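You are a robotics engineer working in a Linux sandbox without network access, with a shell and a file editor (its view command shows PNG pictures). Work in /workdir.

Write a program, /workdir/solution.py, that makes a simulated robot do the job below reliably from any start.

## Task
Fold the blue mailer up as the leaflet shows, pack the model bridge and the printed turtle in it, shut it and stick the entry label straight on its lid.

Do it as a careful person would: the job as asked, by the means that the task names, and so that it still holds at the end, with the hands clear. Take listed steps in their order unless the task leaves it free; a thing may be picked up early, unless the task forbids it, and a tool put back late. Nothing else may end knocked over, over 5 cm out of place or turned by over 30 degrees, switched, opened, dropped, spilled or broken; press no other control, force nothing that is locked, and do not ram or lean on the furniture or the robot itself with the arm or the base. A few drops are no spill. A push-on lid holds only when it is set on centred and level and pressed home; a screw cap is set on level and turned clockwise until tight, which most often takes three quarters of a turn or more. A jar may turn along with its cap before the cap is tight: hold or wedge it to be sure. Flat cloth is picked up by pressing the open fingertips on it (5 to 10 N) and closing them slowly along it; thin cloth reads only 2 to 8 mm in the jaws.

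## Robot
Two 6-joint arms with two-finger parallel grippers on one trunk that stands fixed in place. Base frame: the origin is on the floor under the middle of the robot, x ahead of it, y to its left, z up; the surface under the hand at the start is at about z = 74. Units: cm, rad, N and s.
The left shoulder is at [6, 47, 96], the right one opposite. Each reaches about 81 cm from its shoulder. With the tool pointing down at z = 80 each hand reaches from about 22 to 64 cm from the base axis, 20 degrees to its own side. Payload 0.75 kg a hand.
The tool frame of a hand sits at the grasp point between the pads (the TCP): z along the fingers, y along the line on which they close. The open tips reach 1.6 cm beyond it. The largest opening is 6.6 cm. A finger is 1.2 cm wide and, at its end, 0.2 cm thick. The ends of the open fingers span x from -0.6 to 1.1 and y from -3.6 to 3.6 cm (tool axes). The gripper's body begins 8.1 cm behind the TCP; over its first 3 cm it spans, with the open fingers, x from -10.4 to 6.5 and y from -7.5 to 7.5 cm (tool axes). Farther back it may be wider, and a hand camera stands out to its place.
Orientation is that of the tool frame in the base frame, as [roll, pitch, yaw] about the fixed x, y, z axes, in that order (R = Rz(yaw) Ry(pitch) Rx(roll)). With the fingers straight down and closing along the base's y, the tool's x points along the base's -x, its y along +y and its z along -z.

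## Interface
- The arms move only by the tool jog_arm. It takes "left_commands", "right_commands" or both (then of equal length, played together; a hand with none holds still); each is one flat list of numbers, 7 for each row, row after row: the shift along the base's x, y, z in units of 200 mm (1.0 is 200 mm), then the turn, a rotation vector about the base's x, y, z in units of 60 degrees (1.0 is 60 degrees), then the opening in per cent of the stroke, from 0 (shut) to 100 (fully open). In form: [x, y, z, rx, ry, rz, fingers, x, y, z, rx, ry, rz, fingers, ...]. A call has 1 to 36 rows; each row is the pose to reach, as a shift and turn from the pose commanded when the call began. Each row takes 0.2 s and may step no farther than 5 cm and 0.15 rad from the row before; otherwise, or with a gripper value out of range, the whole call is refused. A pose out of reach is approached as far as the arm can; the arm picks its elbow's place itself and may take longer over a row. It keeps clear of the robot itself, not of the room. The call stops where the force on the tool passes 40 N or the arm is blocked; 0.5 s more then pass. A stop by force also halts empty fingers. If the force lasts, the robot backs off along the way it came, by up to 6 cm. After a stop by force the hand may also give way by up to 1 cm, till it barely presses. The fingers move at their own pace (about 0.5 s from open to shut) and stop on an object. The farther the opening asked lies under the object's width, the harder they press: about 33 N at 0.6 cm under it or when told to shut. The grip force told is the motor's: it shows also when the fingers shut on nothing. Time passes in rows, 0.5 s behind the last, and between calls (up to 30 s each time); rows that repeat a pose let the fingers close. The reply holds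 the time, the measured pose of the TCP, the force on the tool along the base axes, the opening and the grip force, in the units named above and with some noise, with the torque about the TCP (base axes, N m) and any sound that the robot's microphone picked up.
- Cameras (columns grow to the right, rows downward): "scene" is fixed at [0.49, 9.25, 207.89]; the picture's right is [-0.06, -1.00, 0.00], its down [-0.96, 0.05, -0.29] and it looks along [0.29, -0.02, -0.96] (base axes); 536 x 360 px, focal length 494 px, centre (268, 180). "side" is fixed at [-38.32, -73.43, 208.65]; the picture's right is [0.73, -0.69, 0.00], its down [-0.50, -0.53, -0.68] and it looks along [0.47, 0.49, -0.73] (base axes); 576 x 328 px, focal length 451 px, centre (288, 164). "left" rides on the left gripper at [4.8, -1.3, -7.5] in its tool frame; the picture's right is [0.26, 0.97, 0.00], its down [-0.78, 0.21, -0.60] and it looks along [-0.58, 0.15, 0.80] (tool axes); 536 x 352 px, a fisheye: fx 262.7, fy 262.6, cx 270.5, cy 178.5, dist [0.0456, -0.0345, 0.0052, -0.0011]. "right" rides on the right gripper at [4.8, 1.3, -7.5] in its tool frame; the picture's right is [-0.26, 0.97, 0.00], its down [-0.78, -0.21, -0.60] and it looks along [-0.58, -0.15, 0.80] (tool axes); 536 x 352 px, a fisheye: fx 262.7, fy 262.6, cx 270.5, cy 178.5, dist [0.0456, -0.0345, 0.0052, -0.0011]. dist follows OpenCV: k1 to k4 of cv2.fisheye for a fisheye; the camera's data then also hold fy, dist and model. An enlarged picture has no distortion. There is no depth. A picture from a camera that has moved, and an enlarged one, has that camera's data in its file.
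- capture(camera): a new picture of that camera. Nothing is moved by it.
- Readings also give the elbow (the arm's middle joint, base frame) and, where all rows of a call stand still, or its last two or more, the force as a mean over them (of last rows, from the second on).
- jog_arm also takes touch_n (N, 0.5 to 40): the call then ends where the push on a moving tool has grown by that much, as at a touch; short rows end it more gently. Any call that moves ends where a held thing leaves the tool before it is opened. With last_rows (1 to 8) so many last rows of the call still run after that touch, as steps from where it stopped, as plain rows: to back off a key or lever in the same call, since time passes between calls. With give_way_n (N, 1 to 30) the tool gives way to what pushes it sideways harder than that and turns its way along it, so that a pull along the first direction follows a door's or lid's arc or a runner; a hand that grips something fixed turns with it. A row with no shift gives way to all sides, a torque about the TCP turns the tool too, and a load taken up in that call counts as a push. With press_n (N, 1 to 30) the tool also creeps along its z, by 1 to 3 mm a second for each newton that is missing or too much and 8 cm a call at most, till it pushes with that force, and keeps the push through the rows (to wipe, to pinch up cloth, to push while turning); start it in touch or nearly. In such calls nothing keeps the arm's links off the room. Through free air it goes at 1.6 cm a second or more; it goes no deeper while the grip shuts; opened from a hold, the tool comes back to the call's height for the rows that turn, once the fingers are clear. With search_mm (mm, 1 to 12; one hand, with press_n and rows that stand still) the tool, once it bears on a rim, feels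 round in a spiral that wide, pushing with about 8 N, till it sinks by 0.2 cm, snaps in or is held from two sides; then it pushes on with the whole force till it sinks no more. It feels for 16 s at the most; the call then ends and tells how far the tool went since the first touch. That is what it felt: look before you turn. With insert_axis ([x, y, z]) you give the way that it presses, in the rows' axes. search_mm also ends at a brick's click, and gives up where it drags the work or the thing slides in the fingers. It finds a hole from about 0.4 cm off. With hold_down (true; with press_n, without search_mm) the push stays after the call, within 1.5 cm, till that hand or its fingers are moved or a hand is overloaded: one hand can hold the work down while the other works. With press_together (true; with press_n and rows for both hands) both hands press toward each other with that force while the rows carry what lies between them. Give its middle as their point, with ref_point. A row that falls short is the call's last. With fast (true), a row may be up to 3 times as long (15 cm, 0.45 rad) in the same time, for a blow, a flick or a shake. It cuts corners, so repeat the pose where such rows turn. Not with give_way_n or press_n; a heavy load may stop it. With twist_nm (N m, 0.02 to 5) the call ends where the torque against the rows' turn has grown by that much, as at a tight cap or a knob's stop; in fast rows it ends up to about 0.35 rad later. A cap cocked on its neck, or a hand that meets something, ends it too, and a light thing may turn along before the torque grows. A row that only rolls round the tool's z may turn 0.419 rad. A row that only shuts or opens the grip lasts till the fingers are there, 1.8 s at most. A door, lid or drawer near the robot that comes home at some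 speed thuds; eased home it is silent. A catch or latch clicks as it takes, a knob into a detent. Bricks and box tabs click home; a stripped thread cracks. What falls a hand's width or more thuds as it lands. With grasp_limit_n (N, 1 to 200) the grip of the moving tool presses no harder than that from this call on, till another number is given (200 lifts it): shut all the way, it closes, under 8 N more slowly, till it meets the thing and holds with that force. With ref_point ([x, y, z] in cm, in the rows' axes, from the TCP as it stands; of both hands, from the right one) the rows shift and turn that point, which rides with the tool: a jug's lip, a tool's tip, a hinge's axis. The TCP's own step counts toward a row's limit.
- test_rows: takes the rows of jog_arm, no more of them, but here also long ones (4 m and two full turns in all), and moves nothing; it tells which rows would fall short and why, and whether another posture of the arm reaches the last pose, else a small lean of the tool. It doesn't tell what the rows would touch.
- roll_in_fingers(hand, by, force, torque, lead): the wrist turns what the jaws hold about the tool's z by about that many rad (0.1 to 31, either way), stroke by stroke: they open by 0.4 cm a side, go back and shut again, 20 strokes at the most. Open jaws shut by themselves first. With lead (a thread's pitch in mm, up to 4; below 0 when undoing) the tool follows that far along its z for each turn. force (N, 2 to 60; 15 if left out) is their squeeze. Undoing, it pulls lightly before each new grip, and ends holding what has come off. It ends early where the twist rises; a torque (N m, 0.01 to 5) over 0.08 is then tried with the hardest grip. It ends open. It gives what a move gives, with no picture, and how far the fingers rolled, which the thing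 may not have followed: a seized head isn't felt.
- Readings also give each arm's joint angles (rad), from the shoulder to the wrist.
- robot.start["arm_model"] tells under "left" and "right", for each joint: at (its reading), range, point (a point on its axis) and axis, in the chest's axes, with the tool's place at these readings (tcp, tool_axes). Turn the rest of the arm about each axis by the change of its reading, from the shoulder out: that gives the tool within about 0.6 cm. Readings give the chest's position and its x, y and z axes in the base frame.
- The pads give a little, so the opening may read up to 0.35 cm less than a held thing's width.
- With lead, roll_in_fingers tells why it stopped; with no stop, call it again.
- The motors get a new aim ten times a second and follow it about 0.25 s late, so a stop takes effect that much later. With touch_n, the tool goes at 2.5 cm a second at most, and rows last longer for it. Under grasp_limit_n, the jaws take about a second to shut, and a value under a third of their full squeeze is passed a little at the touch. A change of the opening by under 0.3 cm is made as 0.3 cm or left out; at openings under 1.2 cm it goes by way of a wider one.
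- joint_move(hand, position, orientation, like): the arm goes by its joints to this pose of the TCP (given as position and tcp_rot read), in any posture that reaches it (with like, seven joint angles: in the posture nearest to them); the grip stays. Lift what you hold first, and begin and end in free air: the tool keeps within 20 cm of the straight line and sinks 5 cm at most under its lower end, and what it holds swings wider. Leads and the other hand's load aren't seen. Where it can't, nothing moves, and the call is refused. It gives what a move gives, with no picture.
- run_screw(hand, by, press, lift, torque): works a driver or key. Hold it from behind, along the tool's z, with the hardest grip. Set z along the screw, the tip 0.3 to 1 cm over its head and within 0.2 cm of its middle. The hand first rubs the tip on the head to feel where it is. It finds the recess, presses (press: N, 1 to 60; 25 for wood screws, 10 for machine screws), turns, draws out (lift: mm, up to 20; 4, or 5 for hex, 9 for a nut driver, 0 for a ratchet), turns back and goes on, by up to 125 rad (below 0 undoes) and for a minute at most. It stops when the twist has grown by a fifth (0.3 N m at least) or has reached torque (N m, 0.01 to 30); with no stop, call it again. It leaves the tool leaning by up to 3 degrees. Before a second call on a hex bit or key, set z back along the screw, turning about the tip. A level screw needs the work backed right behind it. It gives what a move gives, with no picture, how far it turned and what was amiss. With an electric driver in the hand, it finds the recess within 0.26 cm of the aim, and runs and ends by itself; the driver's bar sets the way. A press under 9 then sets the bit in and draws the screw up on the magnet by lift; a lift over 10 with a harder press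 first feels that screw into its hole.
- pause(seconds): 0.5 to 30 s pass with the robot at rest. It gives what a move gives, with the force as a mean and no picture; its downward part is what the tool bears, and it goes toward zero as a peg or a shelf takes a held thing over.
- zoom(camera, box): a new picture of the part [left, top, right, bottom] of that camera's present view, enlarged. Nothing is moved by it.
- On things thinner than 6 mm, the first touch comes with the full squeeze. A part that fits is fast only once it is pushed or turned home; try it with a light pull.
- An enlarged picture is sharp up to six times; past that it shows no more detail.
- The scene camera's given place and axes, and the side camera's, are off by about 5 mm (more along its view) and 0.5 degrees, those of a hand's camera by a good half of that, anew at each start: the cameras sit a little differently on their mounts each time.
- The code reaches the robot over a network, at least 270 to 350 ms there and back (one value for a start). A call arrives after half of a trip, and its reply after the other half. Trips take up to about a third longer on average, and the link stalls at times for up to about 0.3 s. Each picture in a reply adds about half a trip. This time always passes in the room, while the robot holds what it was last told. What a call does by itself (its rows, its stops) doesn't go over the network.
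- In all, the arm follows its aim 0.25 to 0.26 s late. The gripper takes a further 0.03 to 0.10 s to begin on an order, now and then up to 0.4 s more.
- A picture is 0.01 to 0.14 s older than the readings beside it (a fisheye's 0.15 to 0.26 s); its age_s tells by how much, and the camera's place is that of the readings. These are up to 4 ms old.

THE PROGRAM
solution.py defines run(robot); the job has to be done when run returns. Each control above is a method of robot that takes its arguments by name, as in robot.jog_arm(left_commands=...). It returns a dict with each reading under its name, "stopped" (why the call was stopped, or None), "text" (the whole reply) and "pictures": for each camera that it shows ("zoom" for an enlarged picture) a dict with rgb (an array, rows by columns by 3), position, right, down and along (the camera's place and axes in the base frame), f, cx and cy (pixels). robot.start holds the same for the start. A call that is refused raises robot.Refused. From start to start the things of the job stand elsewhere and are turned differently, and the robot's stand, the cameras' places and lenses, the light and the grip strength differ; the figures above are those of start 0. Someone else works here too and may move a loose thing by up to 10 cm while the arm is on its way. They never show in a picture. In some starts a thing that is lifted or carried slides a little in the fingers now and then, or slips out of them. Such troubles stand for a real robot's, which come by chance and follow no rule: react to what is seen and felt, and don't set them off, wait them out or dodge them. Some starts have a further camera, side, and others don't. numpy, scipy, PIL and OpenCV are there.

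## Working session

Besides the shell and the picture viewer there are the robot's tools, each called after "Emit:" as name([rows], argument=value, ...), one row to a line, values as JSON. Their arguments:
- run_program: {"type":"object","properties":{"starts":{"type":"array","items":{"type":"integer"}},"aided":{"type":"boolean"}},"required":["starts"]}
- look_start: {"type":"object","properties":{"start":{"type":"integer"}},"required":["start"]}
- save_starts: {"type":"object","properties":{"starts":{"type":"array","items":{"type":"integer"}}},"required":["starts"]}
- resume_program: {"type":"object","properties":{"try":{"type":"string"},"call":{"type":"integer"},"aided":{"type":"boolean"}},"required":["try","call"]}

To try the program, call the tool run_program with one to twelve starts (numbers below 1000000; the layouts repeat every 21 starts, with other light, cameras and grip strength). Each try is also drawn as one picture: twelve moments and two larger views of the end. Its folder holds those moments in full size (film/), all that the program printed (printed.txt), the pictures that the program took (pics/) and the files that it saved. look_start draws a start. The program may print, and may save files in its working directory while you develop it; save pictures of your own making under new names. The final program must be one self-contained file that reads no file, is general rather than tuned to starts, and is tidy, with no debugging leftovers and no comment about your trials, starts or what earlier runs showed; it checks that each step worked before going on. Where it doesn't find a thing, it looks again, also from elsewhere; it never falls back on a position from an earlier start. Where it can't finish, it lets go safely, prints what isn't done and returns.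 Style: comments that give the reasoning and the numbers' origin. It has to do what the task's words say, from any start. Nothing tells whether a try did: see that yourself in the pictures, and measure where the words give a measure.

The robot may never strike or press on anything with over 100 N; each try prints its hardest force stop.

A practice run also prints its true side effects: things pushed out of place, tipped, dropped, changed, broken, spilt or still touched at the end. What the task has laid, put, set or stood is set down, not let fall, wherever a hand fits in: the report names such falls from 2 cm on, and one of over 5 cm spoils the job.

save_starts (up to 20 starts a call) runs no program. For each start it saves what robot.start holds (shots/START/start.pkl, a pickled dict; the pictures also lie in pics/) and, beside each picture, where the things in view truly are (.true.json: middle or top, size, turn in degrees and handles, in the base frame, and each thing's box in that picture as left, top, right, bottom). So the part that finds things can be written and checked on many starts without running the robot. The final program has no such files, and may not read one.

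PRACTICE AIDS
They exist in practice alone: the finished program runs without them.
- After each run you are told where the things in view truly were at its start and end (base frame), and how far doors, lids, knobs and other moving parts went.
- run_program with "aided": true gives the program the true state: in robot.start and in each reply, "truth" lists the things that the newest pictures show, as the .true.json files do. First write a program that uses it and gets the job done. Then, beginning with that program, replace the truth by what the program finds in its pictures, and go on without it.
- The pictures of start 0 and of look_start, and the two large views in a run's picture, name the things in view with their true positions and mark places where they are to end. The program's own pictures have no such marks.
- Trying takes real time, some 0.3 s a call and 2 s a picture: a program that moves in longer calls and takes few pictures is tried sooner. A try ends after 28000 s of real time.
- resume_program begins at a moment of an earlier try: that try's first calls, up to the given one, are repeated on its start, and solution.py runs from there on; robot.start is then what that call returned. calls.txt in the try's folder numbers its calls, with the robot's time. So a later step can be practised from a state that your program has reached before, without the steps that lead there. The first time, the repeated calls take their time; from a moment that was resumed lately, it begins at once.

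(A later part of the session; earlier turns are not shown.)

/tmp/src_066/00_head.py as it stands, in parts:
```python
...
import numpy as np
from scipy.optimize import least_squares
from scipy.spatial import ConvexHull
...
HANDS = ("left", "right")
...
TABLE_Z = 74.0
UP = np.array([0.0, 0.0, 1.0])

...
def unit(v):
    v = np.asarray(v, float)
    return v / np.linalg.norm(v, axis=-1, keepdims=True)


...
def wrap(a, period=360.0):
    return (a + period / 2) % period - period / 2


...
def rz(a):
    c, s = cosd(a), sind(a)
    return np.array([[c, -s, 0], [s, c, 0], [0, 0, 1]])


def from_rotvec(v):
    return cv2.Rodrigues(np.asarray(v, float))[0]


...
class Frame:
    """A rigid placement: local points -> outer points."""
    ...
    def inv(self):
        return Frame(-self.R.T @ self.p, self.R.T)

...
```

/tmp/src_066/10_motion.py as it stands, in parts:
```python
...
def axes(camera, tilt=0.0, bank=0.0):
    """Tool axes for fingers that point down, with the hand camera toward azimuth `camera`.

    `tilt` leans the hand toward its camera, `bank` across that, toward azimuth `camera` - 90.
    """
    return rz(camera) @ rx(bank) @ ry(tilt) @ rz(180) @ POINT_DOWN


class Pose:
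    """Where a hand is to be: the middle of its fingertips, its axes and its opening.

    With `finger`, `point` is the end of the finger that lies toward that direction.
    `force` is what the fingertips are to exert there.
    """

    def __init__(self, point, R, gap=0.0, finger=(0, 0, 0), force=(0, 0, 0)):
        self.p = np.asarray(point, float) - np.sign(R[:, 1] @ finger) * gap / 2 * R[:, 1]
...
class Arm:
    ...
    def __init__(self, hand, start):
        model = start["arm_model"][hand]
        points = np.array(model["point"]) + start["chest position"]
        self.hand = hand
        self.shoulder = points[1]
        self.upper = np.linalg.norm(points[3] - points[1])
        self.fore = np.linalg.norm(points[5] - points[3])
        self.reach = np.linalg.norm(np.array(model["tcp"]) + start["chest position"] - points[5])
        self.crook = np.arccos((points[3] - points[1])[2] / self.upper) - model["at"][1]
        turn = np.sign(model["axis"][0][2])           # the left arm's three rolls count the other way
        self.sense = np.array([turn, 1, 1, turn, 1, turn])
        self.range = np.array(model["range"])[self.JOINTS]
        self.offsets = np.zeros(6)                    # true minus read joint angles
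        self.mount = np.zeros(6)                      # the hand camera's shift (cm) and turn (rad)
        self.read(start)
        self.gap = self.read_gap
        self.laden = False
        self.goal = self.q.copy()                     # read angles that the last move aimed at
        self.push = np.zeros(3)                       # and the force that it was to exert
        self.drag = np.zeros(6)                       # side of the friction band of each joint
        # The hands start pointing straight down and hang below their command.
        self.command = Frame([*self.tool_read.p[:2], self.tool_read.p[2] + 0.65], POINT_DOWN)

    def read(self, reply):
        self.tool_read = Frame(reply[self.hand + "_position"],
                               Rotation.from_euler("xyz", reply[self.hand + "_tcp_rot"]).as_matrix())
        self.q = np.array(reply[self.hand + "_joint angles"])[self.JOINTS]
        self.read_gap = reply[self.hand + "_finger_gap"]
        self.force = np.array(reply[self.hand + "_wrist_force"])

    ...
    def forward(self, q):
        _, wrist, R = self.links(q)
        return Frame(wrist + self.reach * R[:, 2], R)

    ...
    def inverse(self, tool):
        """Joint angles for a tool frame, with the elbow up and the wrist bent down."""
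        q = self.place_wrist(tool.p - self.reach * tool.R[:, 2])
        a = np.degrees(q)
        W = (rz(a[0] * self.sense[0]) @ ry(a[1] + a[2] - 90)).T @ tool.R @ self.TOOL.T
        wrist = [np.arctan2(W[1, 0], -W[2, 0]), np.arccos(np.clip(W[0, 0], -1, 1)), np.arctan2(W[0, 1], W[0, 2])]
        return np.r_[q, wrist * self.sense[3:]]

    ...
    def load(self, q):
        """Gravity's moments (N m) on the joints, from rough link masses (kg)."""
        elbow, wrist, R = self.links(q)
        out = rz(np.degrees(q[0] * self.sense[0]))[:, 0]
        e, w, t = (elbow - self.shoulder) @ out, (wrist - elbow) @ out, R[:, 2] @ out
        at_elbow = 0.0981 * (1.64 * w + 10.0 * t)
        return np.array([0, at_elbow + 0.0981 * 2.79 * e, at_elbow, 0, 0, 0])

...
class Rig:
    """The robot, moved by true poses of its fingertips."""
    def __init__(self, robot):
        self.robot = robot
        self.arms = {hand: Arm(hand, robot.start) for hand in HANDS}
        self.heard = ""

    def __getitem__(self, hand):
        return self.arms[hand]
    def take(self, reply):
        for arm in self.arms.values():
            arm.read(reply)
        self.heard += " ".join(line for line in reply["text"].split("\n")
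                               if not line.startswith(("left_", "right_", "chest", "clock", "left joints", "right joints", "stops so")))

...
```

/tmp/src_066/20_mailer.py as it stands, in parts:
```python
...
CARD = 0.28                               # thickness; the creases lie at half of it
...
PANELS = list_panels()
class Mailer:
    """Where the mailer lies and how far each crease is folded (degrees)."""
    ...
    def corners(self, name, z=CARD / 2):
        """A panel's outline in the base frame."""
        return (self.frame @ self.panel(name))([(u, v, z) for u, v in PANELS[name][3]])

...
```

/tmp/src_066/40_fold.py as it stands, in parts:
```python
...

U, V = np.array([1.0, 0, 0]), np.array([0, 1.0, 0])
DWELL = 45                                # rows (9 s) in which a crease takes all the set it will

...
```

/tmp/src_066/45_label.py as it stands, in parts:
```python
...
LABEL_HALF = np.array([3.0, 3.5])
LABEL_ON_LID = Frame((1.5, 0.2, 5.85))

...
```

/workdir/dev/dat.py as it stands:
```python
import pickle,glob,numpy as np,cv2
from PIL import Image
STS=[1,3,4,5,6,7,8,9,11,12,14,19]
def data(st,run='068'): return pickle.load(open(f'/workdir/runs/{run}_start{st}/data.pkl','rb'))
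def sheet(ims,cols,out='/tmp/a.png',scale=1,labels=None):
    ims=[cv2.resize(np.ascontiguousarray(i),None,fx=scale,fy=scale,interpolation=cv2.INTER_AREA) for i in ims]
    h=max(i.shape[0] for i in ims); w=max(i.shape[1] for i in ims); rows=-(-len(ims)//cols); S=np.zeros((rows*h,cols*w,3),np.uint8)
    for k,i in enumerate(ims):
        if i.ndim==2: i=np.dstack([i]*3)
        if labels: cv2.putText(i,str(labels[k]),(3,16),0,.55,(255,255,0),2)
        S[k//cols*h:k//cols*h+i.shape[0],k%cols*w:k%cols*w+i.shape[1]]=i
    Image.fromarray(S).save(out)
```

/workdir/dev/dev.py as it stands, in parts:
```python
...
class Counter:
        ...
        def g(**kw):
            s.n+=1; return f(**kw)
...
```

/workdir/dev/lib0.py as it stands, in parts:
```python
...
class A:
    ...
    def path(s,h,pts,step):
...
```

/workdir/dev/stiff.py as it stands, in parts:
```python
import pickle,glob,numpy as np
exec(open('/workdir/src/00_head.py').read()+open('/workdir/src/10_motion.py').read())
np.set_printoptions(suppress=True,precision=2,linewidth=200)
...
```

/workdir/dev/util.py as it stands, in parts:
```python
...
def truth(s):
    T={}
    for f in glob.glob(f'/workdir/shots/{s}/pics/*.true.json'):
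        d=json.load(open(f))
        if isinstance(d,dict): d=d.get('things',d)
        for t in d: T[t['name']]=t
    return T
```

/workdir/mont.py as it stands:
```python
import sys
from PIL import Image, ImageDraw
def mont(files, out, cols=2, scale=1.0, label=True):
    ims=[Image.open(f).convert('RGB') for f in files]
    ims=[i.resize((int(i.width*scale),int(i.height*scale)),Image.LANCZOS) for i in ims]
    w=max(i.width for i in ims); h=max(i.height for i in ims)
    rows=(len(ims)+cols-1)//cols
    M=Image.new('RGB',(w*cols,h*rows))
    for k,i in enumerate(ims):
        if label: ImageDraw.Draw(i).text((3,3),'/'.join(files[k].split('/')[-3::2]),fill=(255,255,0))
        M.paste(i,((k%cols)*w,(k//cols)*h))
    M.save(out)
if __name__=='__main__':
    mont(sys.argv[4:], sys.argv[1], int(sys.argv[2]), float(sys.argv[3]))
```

View /tmp/a.png

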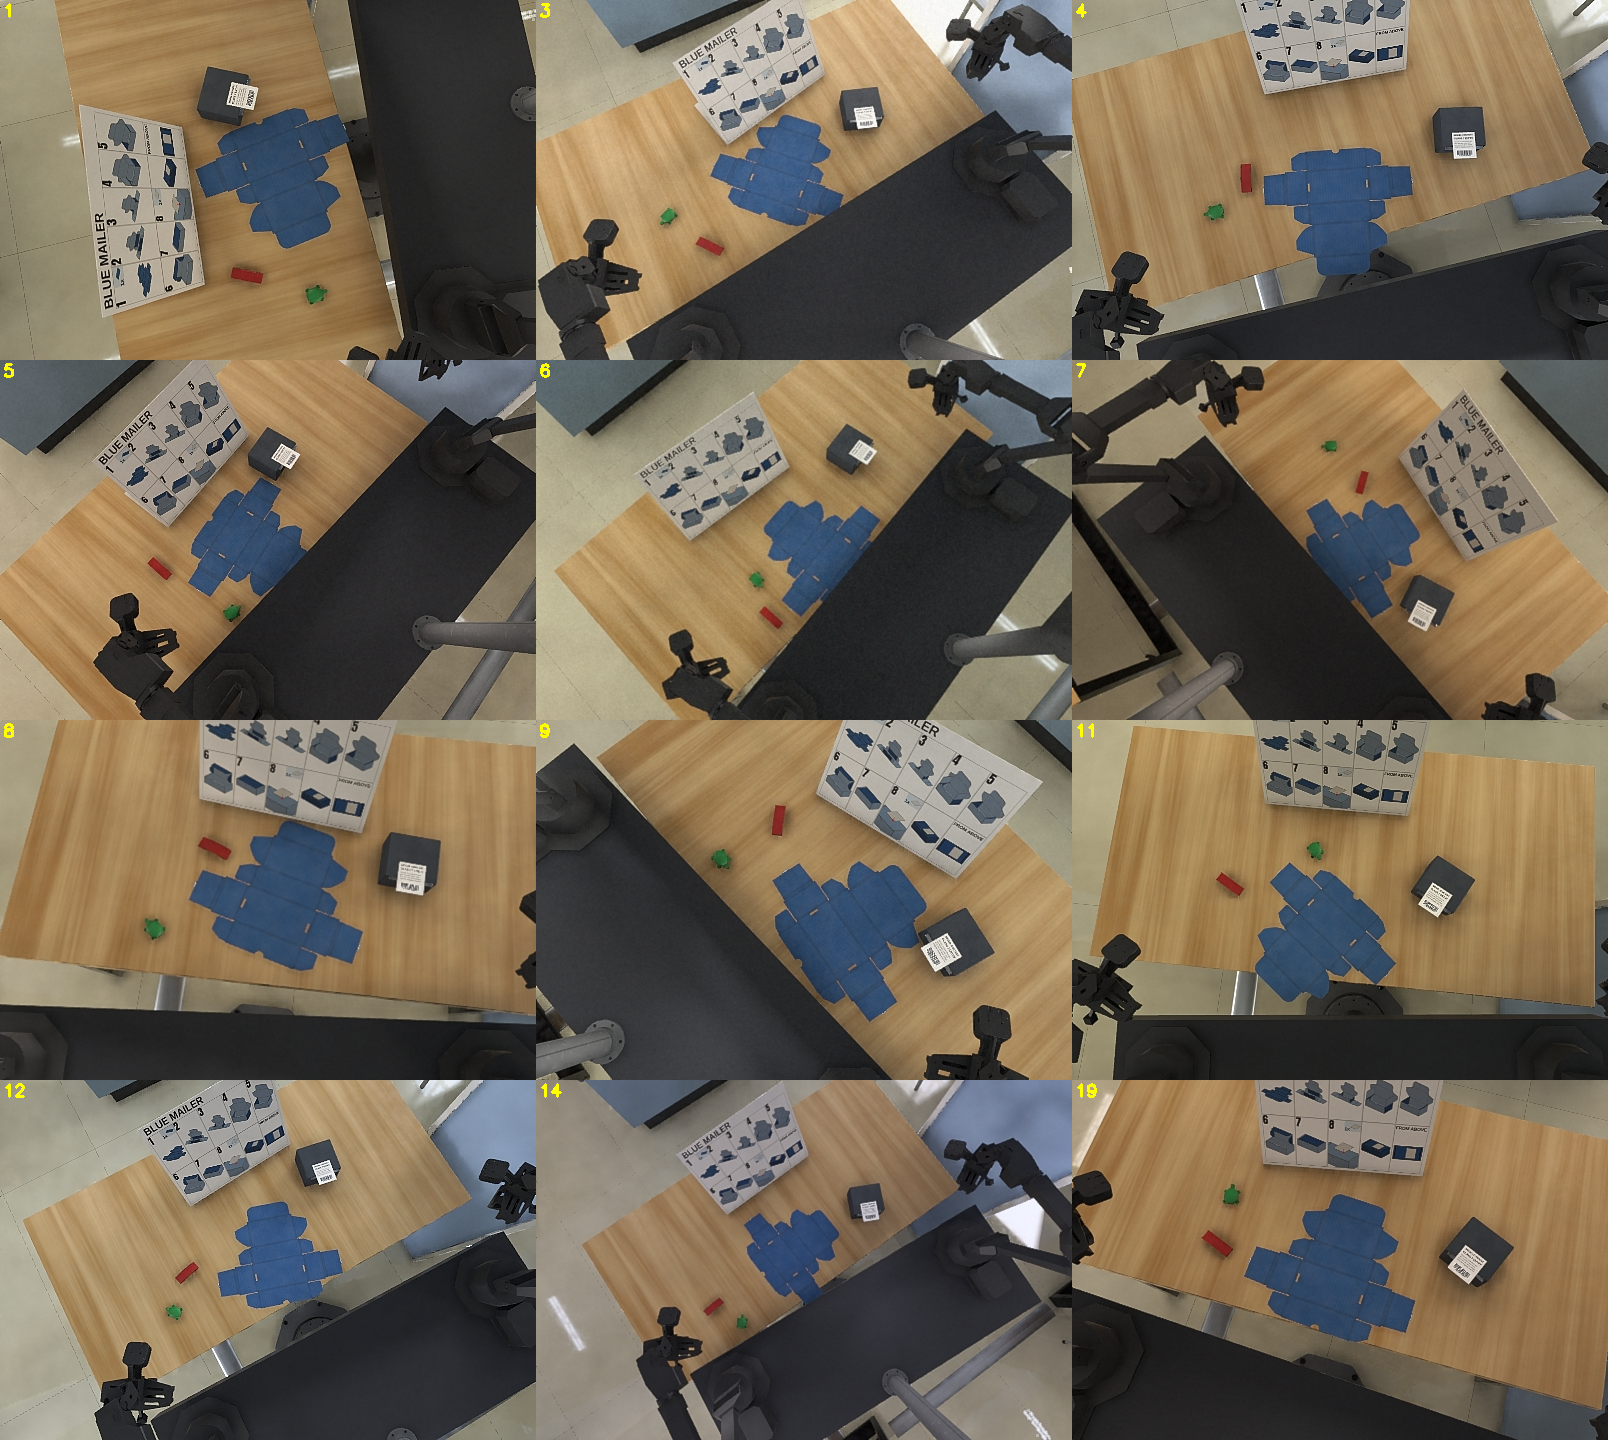

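View /tmp/b.png

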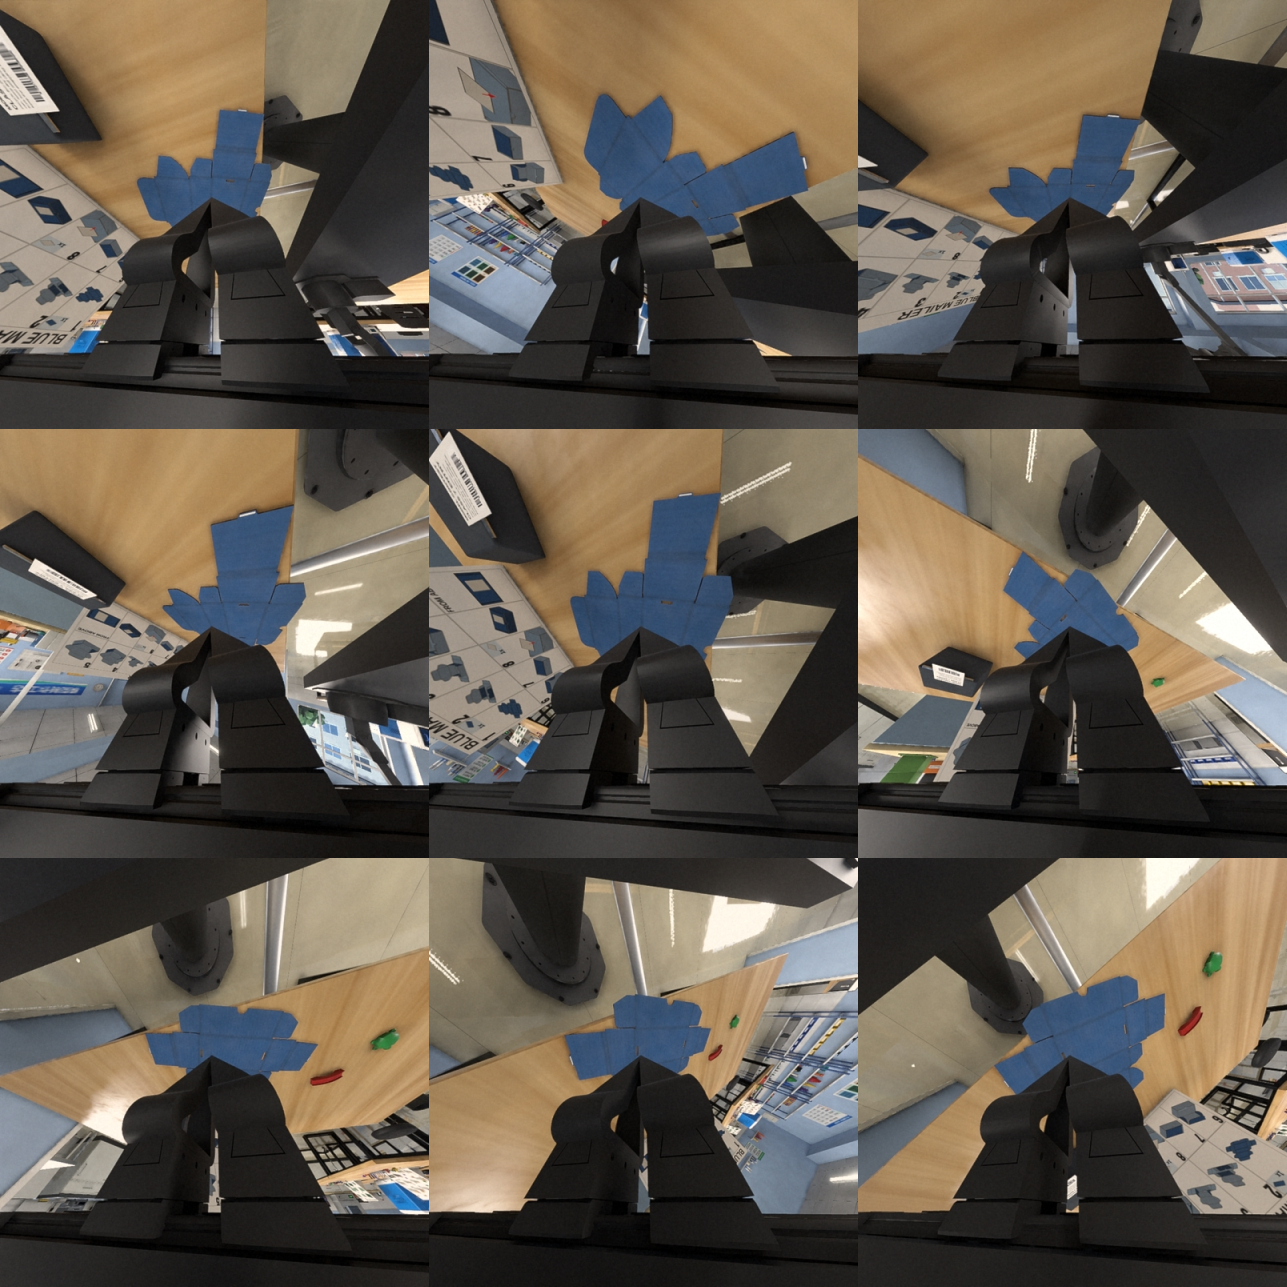

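View /tmp/c.png

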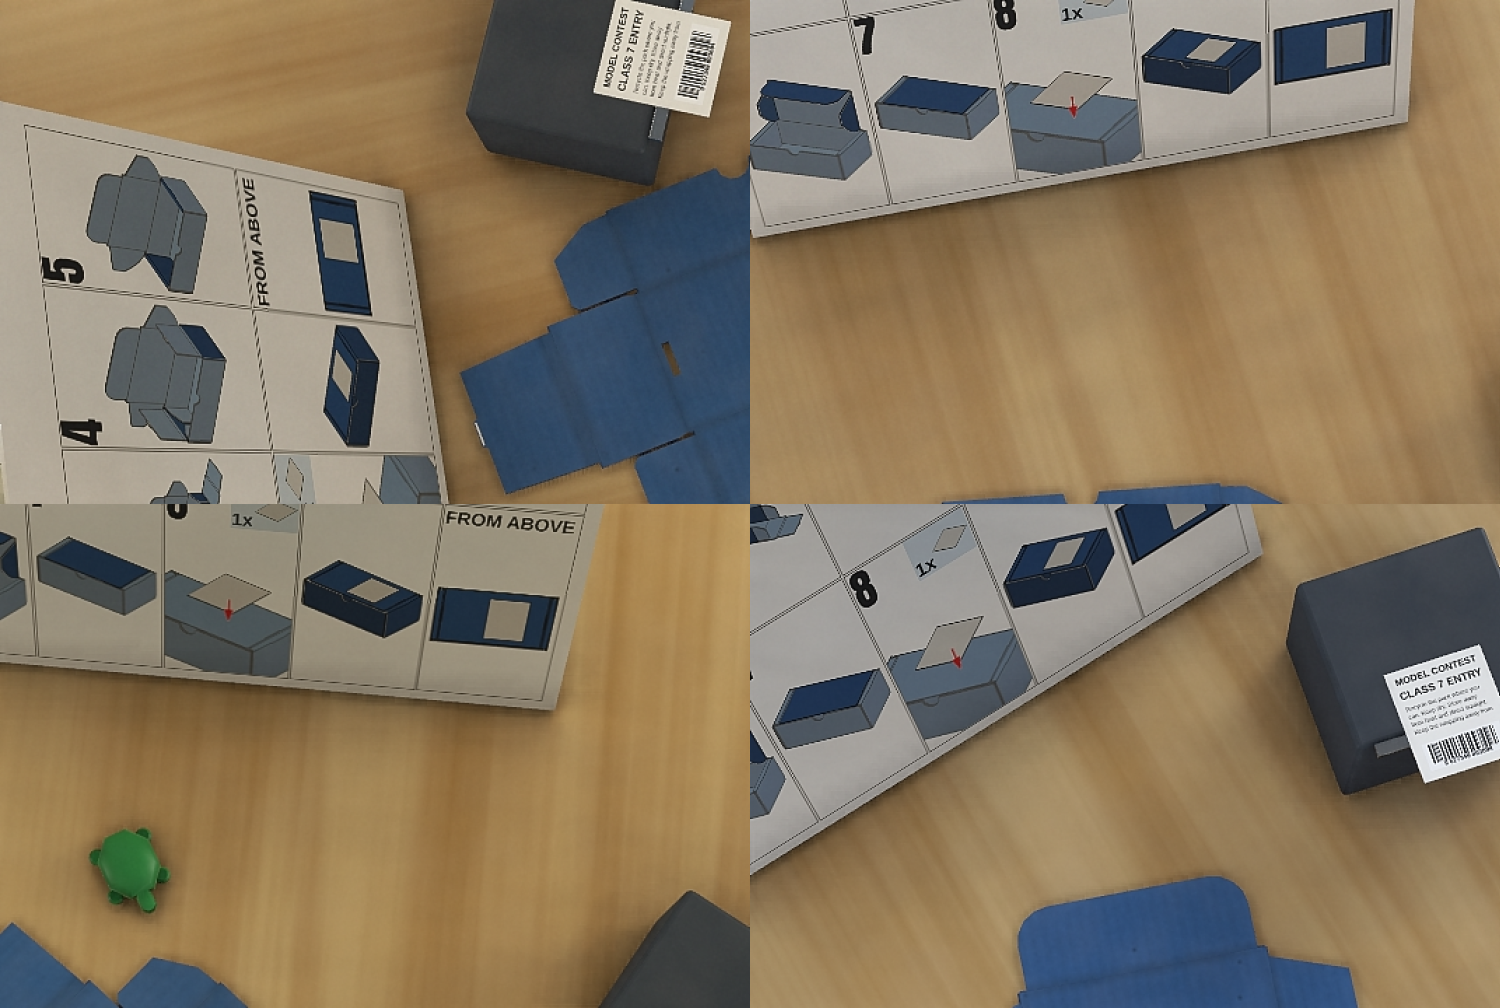

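```bash
cd /workdir && sed -i 's/LABEL_ON_LID = Frame((1.5, 0.2, 5.85))/LABEL_ON_LID = Frame((1.8, 0.2, 5.85))/' src/45_label.py && cd dev && python3 -c "
from dat import *
D={s:data(s) for s in (1,5,8,14)}
sheet([r['pictures']['zoom']['rgb'][:,88:448] for s in D for t,c,r in D[s]['pics'] if t in('model bridge','printed turtle','entry label')],6,'/tmp/a.png',.7)
"; cd ..; for r in 050 053 054 055 056 058 061; do ls runs/${r}*/v*.png 2>/dev/null | tr '\n' ' '; ls runs/${r}*/pics | wc -l; done
```

```text
runs/050_start12/v00_right.png 58
runs/053_start12/v00_right.png 92
runs/054_start12/v00_side.png runs/054_start12/v01_right.png runs/054_start12/v02_left.png runs/054_start12/v03_left.png 46
42
38
runs/058_start12/v00_scene.png runs/058_start12/v01_side.png runs/058_start12/v02_side.png 96
runs/061_start12/v00_side.png runs/061_start12/v01_side.png 84
```

View /tmp/a.png

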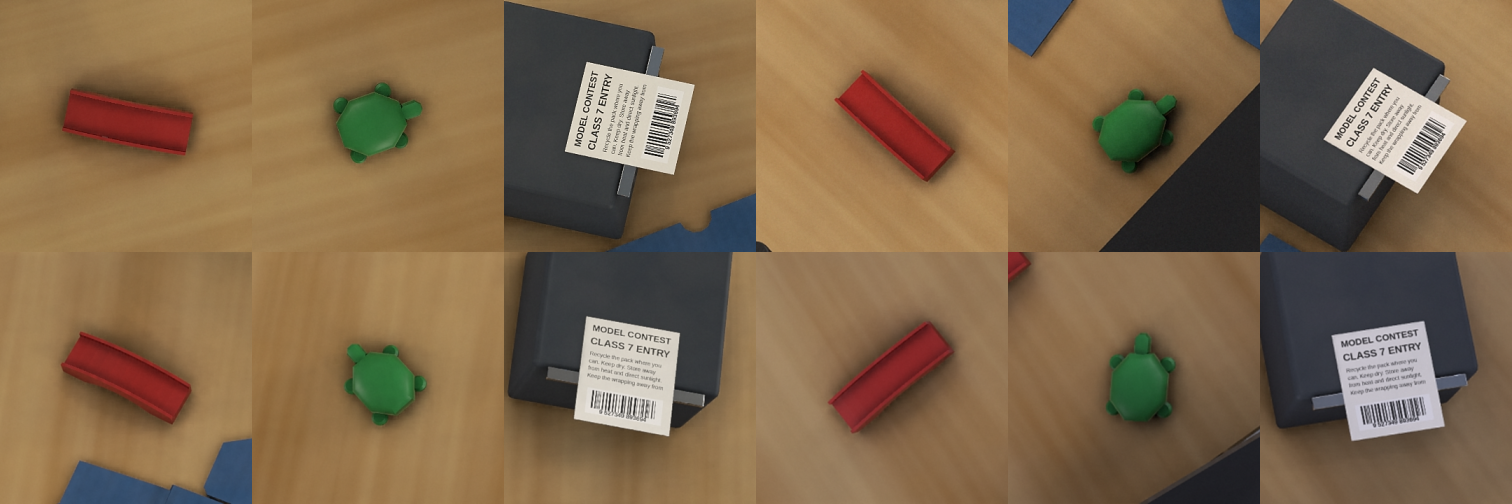

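```bash
cd /workdir && ls runs/053_start12/pics/*.png | xargs -n1 basename | tr '\n' ' '; python3 mont.py /tmp/a.png 3 1 runs/053_start12/pics/{098,106,113,121,128}_*.png runs/054_start12/v01_right.png runs/054_start12/v02_left.png runs/054_start12/v03_left.png runs/058_start12/v00_scene.png
```

```text
066_zoom.png 067_scene.png 068_side.png 069_zoom.png 070_zoom.png 071_zoom.png 090_zoom.png 092_zoom.png 094_zoom.png 097_zoom.png 100_zoom.png 101_zoom.png 102_zoom.png 108_zoom.png 109_zoom.png 110_zoom.png 117_zoom.png 121_zoom.png 122_zoom.png 123_zoom.png 128_zoom.png 129_zoom.png 130_zoom.png 135_zoom.png 137_zoom.png 138_zoom.png 139_zoom.png 143_zoom.png 145_zoom.png 146_zoom.png 147_zoom.png 152_zoom.png 154_zoom.png 155_zoom.png 156_zoom.png 160_zoom.png 162_zoom.png 163_zoom.png 164_zoom.png 169_zoom.png 171_zoom.png 173_zoom.png 175_zoom.png 176_zoom.png 177_zoom.png 178_right.png Traceback (most recent call last):
  File "/workdir/mont.py", line 14, in <module>
    mont(sys.argv[4:], sys.argv[1], int(sys.argv[2]), float(sys.argv[3]))
    ~~~~^^^^^^^^^^^^^^^^^^^^^^^^^^^^^^^^^^^^^^^^^^^^^^^^^^^^^^^^^^^^^^^^^
  File "/workdir/mont.py", line 4, in mont
    ims=[Image.open(f).convert('RGB') for f in files]
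         ~~~~~~~~~~^^^
    fp = builtins.open(filename, "rb")
FileNotFoundError: [Errno 2] No such file or directory: 'runs/053_start12/pics/098_*.png'
```

```bash
cd /workdir && python3 mont.py /tmp/a.png 3 1 runs/053_start12/pics/{122,129,138,146,155,163}_zoom.png runs/054_start12/v01_right.png runs/054_start12/v02_left.png runs/058_start12/v00_scene.png
```

```text
(no output)
```

View /tmp/a.png

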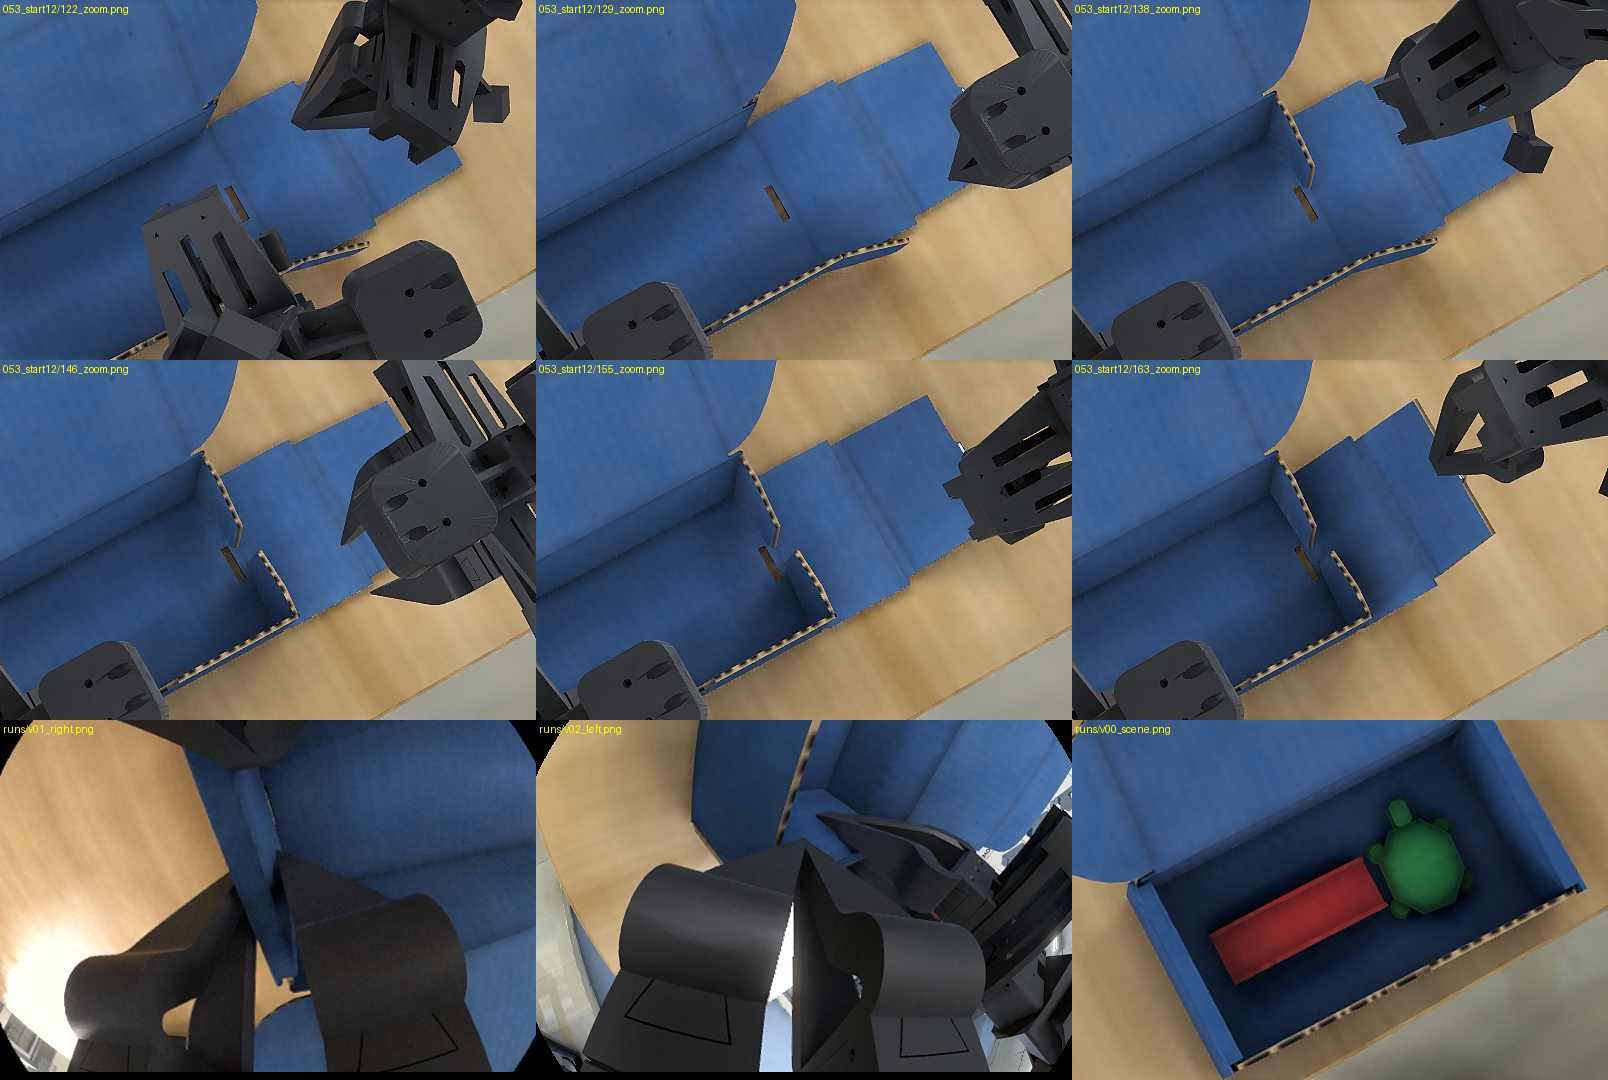

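```bash
cd /workdir && cat > src/30_vision.py <<'EOF'

# ---------------------------------------------------------------- seeing

def nudged(frame, by):
    """A frame shifted (cm) and turned (rad) in its own axes."""
    return frame @ Frame(by[:3], from_rotvec(by[3:]))


def on_table(x, y, yaw):
    return Frame((x, y, TABLE_Z), rz(yaw))


def fill(image, outline, value):
    cv2.fillConvexPoly(image, np.round(16 * np.clip(outline, -2e4, 2e4)).astype(np.int32), value, shift=4)


def sample(image, pixels):
    return ndimage.map_coordinates(image, pixels.T[::-1], order=1, mode="nearest")


class View:
    """An enlarged picture, since these have no distortion, and the camera that took it."""

    def __init__(self, rig, name, picture):
        self.rig, self.name = rig, name
        self.rgb = cv2.GaussianBlur(picture["rgb"].astype(np.float32), (0, 0), 0.7)
        self.lens = np.array([[picture["f"], 0, picture["cx"] - 0.5], [0, picture["f"], picture["cy"] - 0.5], [0, 0, 1]])
        self.given = Frame(picture["position"], np.column_stack([picture[axis] for axis in ("right", "down", "along")]))
        if name in HANDS:
            self.q, self.given = rig[name].q, rig[name].tool_read.inv() @ self.given
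        # In any light the card reads over 0.2, the table about -0.18 and the black robot about 0.
        self.blue = (self.rgb[..., 2] - self.rgb[..., 0]) / (self.rgb.sum(2) + 30)
        self.card = np.clip((self.blue - 0.09) / 0.06, 0, 1) - np.clip((-0.03 - self.blue) / 0.05, 0, 1)
        self.place()

    def place(self):
        """Work out where the camera truly was, from the present calibration."""
        if self.name in HANDS:
            arm = self.rig[self.name]
            self.camera = nudged(arm.forward(self.q + arm.offsets) @ self.given, arm.mount)
        else:
            self.camera = nudged(self.given, self.rig.scene_mount)

    def pixels(self, points):
        seen = (np.asarray(points, float) - self.camera.p) @ self.camera.R
        return seen[..., :2] / np.maximum(seen[..., 2:], 0.5) * self.lens[0, 0] + self.lens[:2, 2]

    def points(self, pixels, z):
        """What these pixels show if it lies at the height z."""
        rays = np.c_[(pixels - self.lens[:2, 2]) / self.lens[0, 0], np.ones(len(pixels))] @ self.camera.R.T
        return self.camera.p + rays * (z - self.camera.p[2]) / np.minimum(rays[:, 2:], -1e-3)

    def card_edges(self):
        """Where card borders on the table, to a fraction of a pixel, and the directions to the table."""
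        mask = (self.blue > 0.05).astype(np.uint8)
        rows, columns = np.nonzero(mask > cv2.erode(mask, cv2.getStructuringElement(cv2.MORPH_CROSS, (3, 3))))
        slope = np.column_stack([g[rows, columns] for g in np.gradient(self.blue)[::-1]]) + 1e-9
        out = -unit(slope)
        pixels = np.c_[columns, rows] + out * ((self.blue[rows, columns] - 0.05) / np.linalg.norm(slope, axis=1))[:, None]
        sure = (sample(self.blue, pixels - 2.5 * out) > 0.15) & (sample(self.blue, pixels + 2.5 * out) < -0.08)
        return pixels[sure], out[sure]


class Chart:
    """A level grid, for looking at the table straight from above."""

    def __init__(self, low, high, scale):
        self.low, self.scale = np.array(low, float), scale
        self.size = tuple(np.round((np.array(high) - low) * scale).astype(int))

    def cells(self, points):
        return (np.asarray(points)[..., :2] - self.low) * self.scale

    def points(self, cells):
        return np.asarray(cells) / self.scale + self.low

    def drawn(self, outlines):
        image = np.zeros(self.size[::-1], np.uint8)
        for outline in outlines:
            fill(image, self.cells(outline), 1)
        return image

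    def seen(self, view, image, z):
        """One of a view's images, as if all that it shows lay at the height z."""
        rays = np.column_stack([U / self.scale, V / self.scale, np.r_[self.low, z] - view.camera.p])
        return cv2.warpPerspective(image, view.lens @ view.camera.R.T @ rays, self.size,
                                   flags=cv2.INTER_LINEAR | cv2.WARP_INVERSE_MAP)


BENCH = Chart((0, -75), (100, 75), 3)                 # all that the arms reach


def find_blank(view):
    """Roughly where the flat blank lies: the best match of its outline, with a margin of table round it."""
    card, chart, best = BENCH.seen(view, view.card, TABLE_Z), Chart((-28, -28), (28, 28), BENCH.scale), []
    card = np.pad(card, chart.size[0] // 2)
    for yaw in range(-180, 180, 3):
        flat = Mailer(on_table(0, 0, yaw))
        mask = chart.drawn(flat.corners(name) for name in PANELS)
        pattern = 2 * mask.astype(np.float32) - cv2.dilate(mask, np.ones((9, 9)))
        _, match, _, cell = cv2.minMaxLoc(cv2.matchTemplate(card, pattern, cv2.TM_CCORR))
        best.append((match / np.abs(pattern).sum(), *BENCH.points(cell), yaw))
    match, *place = max(best)
    return on_table(*place) if match > 0.65 else None


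def calibrate(rig, views, blank):
    """Fit the joints' offsets and the cameras' mounts so that all views agree on the flat blank's outline.

    Returns where the blank truly lies, and how far its edges remain off (pixels).
    """
    chart, flat = Chart((-30, -20), (30, 35), 40), Mailer(Frame())
    mask = chart.drawn(flat.corners(name) for name in PANELS)
    beyond = (cv2.distanceTransform(1 - mask, cv2.DIST_L2, 0) - cv2.distanceTransform(mask, cv2.DIST_L2, 0)) / chart.scale
    edges = [view.card_edges() for view in views]
    # How large each unknown may be (cm and rad), after the robot's data sheet. The last is the blur's
    # share in the outline (pixels).
    sizes = np.r_[2 * ([0.02, 0.02, 0.02, 0.04, 0.04, 0.04] + [0.3] * 3 + [0.005] * 3),
                  0.5, 0.5, 1.0, [0.009] * 3, 5, 5, 0.1, 0.5]

    def adopt(x):
        x = x * sizes
        for hand, part in zip(HANDS, x[:24].reshape(2, 2, 6)):
            rig[hand].offsets, rig[hand].mount = part
        rig.scene_mount = x[24:30]
        for view in views:
            view.place()
        return blank @ Frame((x[30], x[31], 0), rz(np.degrees(x[32]))), x[33]

    def distances(view, pixels, frame):
        return sample(beyond, chart.cells(frame.inv()(view.points(pixels, TABLE_Z + CARD))))

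    def misses(x, chosen):
        frame, blur = adopt(x)
        return np.concatenate([distances(view, pixels, frame) / grain - blur for view, pixels, grain in chosen])

    x = np.zeros(len(sizes))
    for gate in (5, 2.5, 1.2, 0.5, 0.25):
        frame, chosen = adopt(x)[0], []
        for view, (pixels, out) in zip(views, edges):
            here = distances(view, pixels, frame)
            grain = np.linalg.norm(view.points(pixels + out, TABLE_Z) - view.points(pixels, TABLE_Z), axis=1)
            agrees = distances(view, pixels + out, frame) - here > 0.6 * grain
            keep = np.flatnonzero(agrees & (np.abs(here) < gate) & (grain < 0.5))
            keep = keep[::len(keep) // 300 + 1]
            chosen.append((view, pixels[keep], grain[keep]))
        # Neighbouring pixels share their errors, so each counts for little against the sizes.
        x = least_squares(lambda x: np.r_[np.arctan(misses(x, chosen) / (3 * gate)), x], x, max_nfev=12, diff_step=None,
                          jac=lambda x: approx_fprime(x, lambda x: np.r_[np.arctan(misses(x, chosen) / (3 * gate)), x], 0.01)).x
    return adopt(x)[0], np.median(np.abs(misses(x, chosen)))

EOF
python3 - <<'EOF'
import re
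p='/workdir/src/00_head.py'; s=open(p).read()
s=s.replace("from scipy.optimize import least_squares","from scipy import ndimage\nfrom scipy.optimize import approx_fprime, least_squares")
s=s.replace("UP = np.array([0.0, 0.0, 1.0])","U, V, UP = np.eye(3)")
open(p,'w').write(s)
p='/workdir/src/40_fold.py'; s=open(p).read()
s=s.replace("U, V = np.array([1.0, 0, 0]), np.array([0, 1.0, 0])\n","")
open(p,'w').write(s)
p='/workdir/src/10_motion.py'; s=open(p).read()
s=s.replace('''        self.heard = ""

''','''        self.scene_mount = np.zeros(6)                # the scene camera's shift (cm) and turn (rad)
        self.heard = ""

''',1)
open(p,'w').write(s)
EOF
cat > dev/t_cal.py <<'EOF'
import sys,time; sys.path.insert(0,'/workdir/dev')
from des import *
from dat import *
import util
def true_frame(st):
    T=util.truth(st); m=T['blue mailer']; P=[];Q=[]
    for n,(par,d,c,o) in PANELS.items():
        t=T.get('blue mailer '+n)
        if t and n in('tuck flap','lid','front wall','back wall') or t and('wall' in n):
            P.append((rz(d)@(c,0,0))[:2]); Q.append(t['pivot'][:2])
    P=np.array(P);Q=np.array(Q); a=P-P.mean(0); b=Q-Q.mean(0); yaw=np.degrees(np.arctan2((a[:,0]*b[:,1]-a[:,1]*b[:,0]).sum(),(a*b).sum()))
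    return on_table(*(Q.mean(0)-rz(yaw)[:2,:2]@P.mean(0)),yaw)
def views_of(st):
    D=data(st)
    class R: start=D['start']
    rig=Rig(R); V_={}
    for t,c,r in D['pics']: rig.take(r); V_[t if c=='scene' else (c,t)]=View(rig,c,r['pictures']['zoom'])
    return rig,V_
if __name__=='__main__':
  out={}
  for st in STS:
    rig,Vs=views_of(st); t=time.time(); F=find_blank(Vs['full']); T=true_frame(st); t1=time.time()
    G,res=calibrate(rig,[v for k,v in Vs.items() if k=='blank' or isinstance(k,tuple)],F)
    print(st,(F.p-T.p)[:2],'->',(G.p-T.p)[:2],'%.2f'%wrap(G.yaw-T.yaw),'res %.2f'%res,'%.1f %.1fs'%(t1-t,time.time()-t1),*[np.degrees(rig[h].offsets).round(1) for h in HANDS],*[rig[h].mount[:3] for h in HANDS])
    out[st]=({h:(rig[h].offsets,rig[h].mount) for h in HANDS},rig.scene_mount)
  pickle.dump(out,open('/tmp/cal068.pkl','wb'))
EOF
OMP_NUM_THREADS=1 python3 dev/t_cal.py
```

```text
Traceback (most recent call last):
  File "/workdir/dev/t_cal.py", line 22, in <module>
    rig,Vs=views_of(st); t=time.time(); F=find_blank(Vs['full']); T=true_frame(st); t1=time.time()
           ~~~~~~~~^^^^
  File "/workdir/dev/t_cal.py", line 17, in views_of
    for t,c,r in D['pics']: rig.take(r); V_[t if c=='scene' else (c,t)]=View(rig,c,r['pictures']['zoom'])
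                            ~~~~~~~~^^^
  File "/workdir/src/10_motion.py", line 237, in take
    arm.read(reply)
    ~~~~~~~~^^^^^^^
  File "/workdir/src/10_motion.py", line 86, in read
    self.tool_read = Frame(reply[self.hand + "_position"],
                           ~~~~~^^^^^^^^^^^^^^^^^^^^^^^^^
KeyError: 'left_position'
```

```bash
cd /workdir && python3 - <<'EOF'
p='/workdir/src/10_motion.py'; s=open(p).read()
s=s.replace('''        self.gap = self.read_gap
''','''        self.camera = self.tool_read.inv() @ camera_frame(start["pictures"][hand])
        self.gap = self.read_gap
''',1)
s=s.replace('''class Pose:''','''def camera_frame(picture):
    right, down, along = (picture[axis] for axis in ("right", "down", "along"))
    return Frame(picture["position"], Rotation.from_matrix(np.column_stack([right, down, along])).as_matrix())


class Pose:''',1)
open(p,'w').write(s)
p='/workdir/src/30_vision.py'; s=open(p).read()
s=s.replace('''Frame(picture["position"], np.column_stack([picture[axis] for axis in ("right", "down", "along")]))''','camera_frame(picture)')
s=s.replace('''self.q, self.given = rig[name].q, rig[name].tool_read.inv() @ self.given''','self.q = rig[name].inverse(self.given @ rig[name].camera.inv())')
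s=s.replace("arm.offsets) @ self.given, arm.mount","arm.offsets) @ arm.camera, arm.mount")
open(p,'w').write(s)
p='/workdir/dev/t_cal.py'; s=open(p).read()
s=s.replace("start=D['start']","start=pickle.load(open(f'/workdir/shots/{st}/start.pkl','rb'))").replace("rig.take(r); ","")
open(p,'w').write(s)
EOF
python3 -c "
import pickle
D=pickle.load(open('runs/068_start1/data.pkl','rb')); print({k:v for k,v in D['pics'][7][2]['pictures']['zoom'].items() if k!='rgb'})"
OMP_NUM_THREADS=1 python3 dev/t_cal.py
```

```text
{'position': array([45.65, 24.92, 93.35]), 'right': array([ 0.8426, -0.3772,  0.3843]), 'down': array([-0.5342, -0.4951,  0.6852]), 'along': array([-0.0682, -0.7827, -0.6187]), 'f': 125.0, 'cx': 267.8, 'cy': 267.8, 'age_s': 0.164}
1 [ 0.06 -0.59] -> [ 0.34 -0.01] 0.53 res 0.17 0.4 2.1s [-0.9 -0.1 -0.1  2.5 -0.1  3.3] [ 0.7  0.5 -0.6 -2.2  0.2 -2.9] [ 0.01 -0.1   0.06] [-0.16 -0.1  -0.09]
3 [-0.46 -0.45] -> [ 0.24 -0.47] 0.01 res 0.31 0.4 2.2s [ 0.5 -0.3  0.   0.6 -2.  -5.1] [-0.1 -0.4  0.4  0.1 -1.1  1.4] [ 0.13 -0.26  0.21] [ 0.05  0.14 -0.08]
4 [-0.11  0.41] -> [-0.24  0.37] 0.27 res 0.29 0.4 1.7s [ 1.  -0.   0.1 -3.2  0.2  1.8] [ 1.   0.1 -0.3 -1.8  0.1 -0.7] [-0.12 -0.06  0.13] [-0.2  -0.22  0.06]
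5 [-0.02 -0.15] -> [-0.05  0.48] 0.71 res 0.21 0.4 2.6s [-0.9 -0.4  0.6  0.2  0.7  2.1] [-0.3  0.  -0.3  2.8 -1.1 -1.7] [-0.02 -0.13 -0.04] [-0.05 -0.08  0.18]
6 [-1.77 -0.56] -> [ 0.48 -0.27] 0.20 res 0.29 0.4 1.9s [-0.2 -0.4 -0.2  1.1 -1.1  2.6] [-0.3  0.1  0.  -0.3 -0.7  2. ] [ 0.01  0.02 -0.28] [0.06 0.16 0.07]
7 [-0.2   0.38] -> [ 0.23 -0.31] -0.33 res 0.24 0.4 1.7s [ 0.1 -0.2  0.3  0.4 -1.6  4.3] [-1.9 -0.4 -0.1  3.2  1.9 -0.3] [-0.   -0.2  -0.28] [ 0.07 -0.08  0.47]
8 [0.32 0.29] -> [ 0.15 -0.39] 0.20 res 0.29 0.4 2.4s [-0.2 -0.1 -0.3  1.2  0.   0.2] [-0.2  0.3 -0.4 -1.6  1.7  2.4] [-0.16  0.05  0.11] [-0.12 -0.04 -0.06]
9 [ 0.19 -0.61] -> [ 0.17 -0.46] -0.50 res 0.30 0.4 3.0s [ 1.  -0.  -0.2  0.8 -3.9 -1.5] [-0.6 -0.4  0.8 -0.2 -0.6 -2.5] [ 0.18 -0.06  0.41] [-0.24  0.13  0.52]
11 [ 0.09 -0.46] -> [-0.12  0.12] 0.25 res 0.23 0.4 1.6s [-0.2 -0.5  0.8 -0.9  0.3 -3.1] [-0.2  0.2 -0.2 -0.3  0.9  0.8] [ 0.08 -0.09 -0.17] [ 0.29 -0.28 -0.1 ]
12 [ 0.11 -0.32] -> [ 0.24 -0.16] 0.31 res 0.29 0.4 2.3s [ 0.3 -0.1 -0.  -0.5 -0.6 -0.1] [ 0.  -0.2  0.5 -0.4 -1.5 -2.2] [0.36 0.13 0.23] [ 0.09 -0.38 -0.03]
14 [-0.16 -0.35] -> [-0.01 -0.14] 0.14 res 0.25 0.4 1.7s [ 0.5 -0.2  0.3 -0.9 -0.9  1.2] [ 0.1 -0.1  0.   0.  -0.2 -0.5] [ 0.07 -0.15  0.05] [-0.02 -0.   -0.35]
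19 [-0.55  0.84] -> [ 0.4 -0.1] 0.98 res 0.28 0.4 2.0s [-0.1 -0.3 -0.1  0.4 -0.6 -2.1] [ 0.8  0.2 -0.1 -1.8 -1.8 -1.8] [-0.22 -0.01  0.03] [ 0.02 -0.31 -0.35]
```

```bash
cd /workdir && cat > dev/t_cal2.py <<'EOF'
from t_cal import *
C=pickle.load(open('/tmp/cal068.pkl','rb')); ims=[]; R=[]
for st in STS:
    rig,Vs=views_of(st)
    for h in HANDS:
        vs=[v for k,v in Vs.items() if k[0]==h]; v=vs[0]; m=np.mean([np.abs(x.blue) for x in vs],0)
        P=[]
        for mount in(np.zeros(6),C[st][0][h][1]):
            v.camera=nudged(rig[h].camera,mount); P.append(v.pixels((0.85,0,1.6)))
        c=np.round(P[0]).astype(int); k=5; crop=np.median([x.rgb for x in vs],0)[c[1]-15:c[1]+15,c[0]-20:c[0]+20]
        im=cv2.resize(np.clip(crop*1.7,0,255).astype(np.uint8),None,fx=k,fy=k,interpolation=cv2.INTER_CUBIC)
        for p,col in zip(P,((255,0,0),(0,255,0))): cv2.circle(im,tuple(((p-c+(20,15)+.5)*k).astype(int)),2,col,-1)
        ims.append(im)
sheet(ims,6)
EOF
cd dev && OMP_NUM_THREADS=1 python3 t_cal2.py; cd ..; python3 mont.py /tmp/b.png 2 1 shots/12/pics/000_left.png shots/12/pics/000_right.png shots/7/pics/000_left.png shots/7/pics/000_right.png
```

```text
(no output)
```

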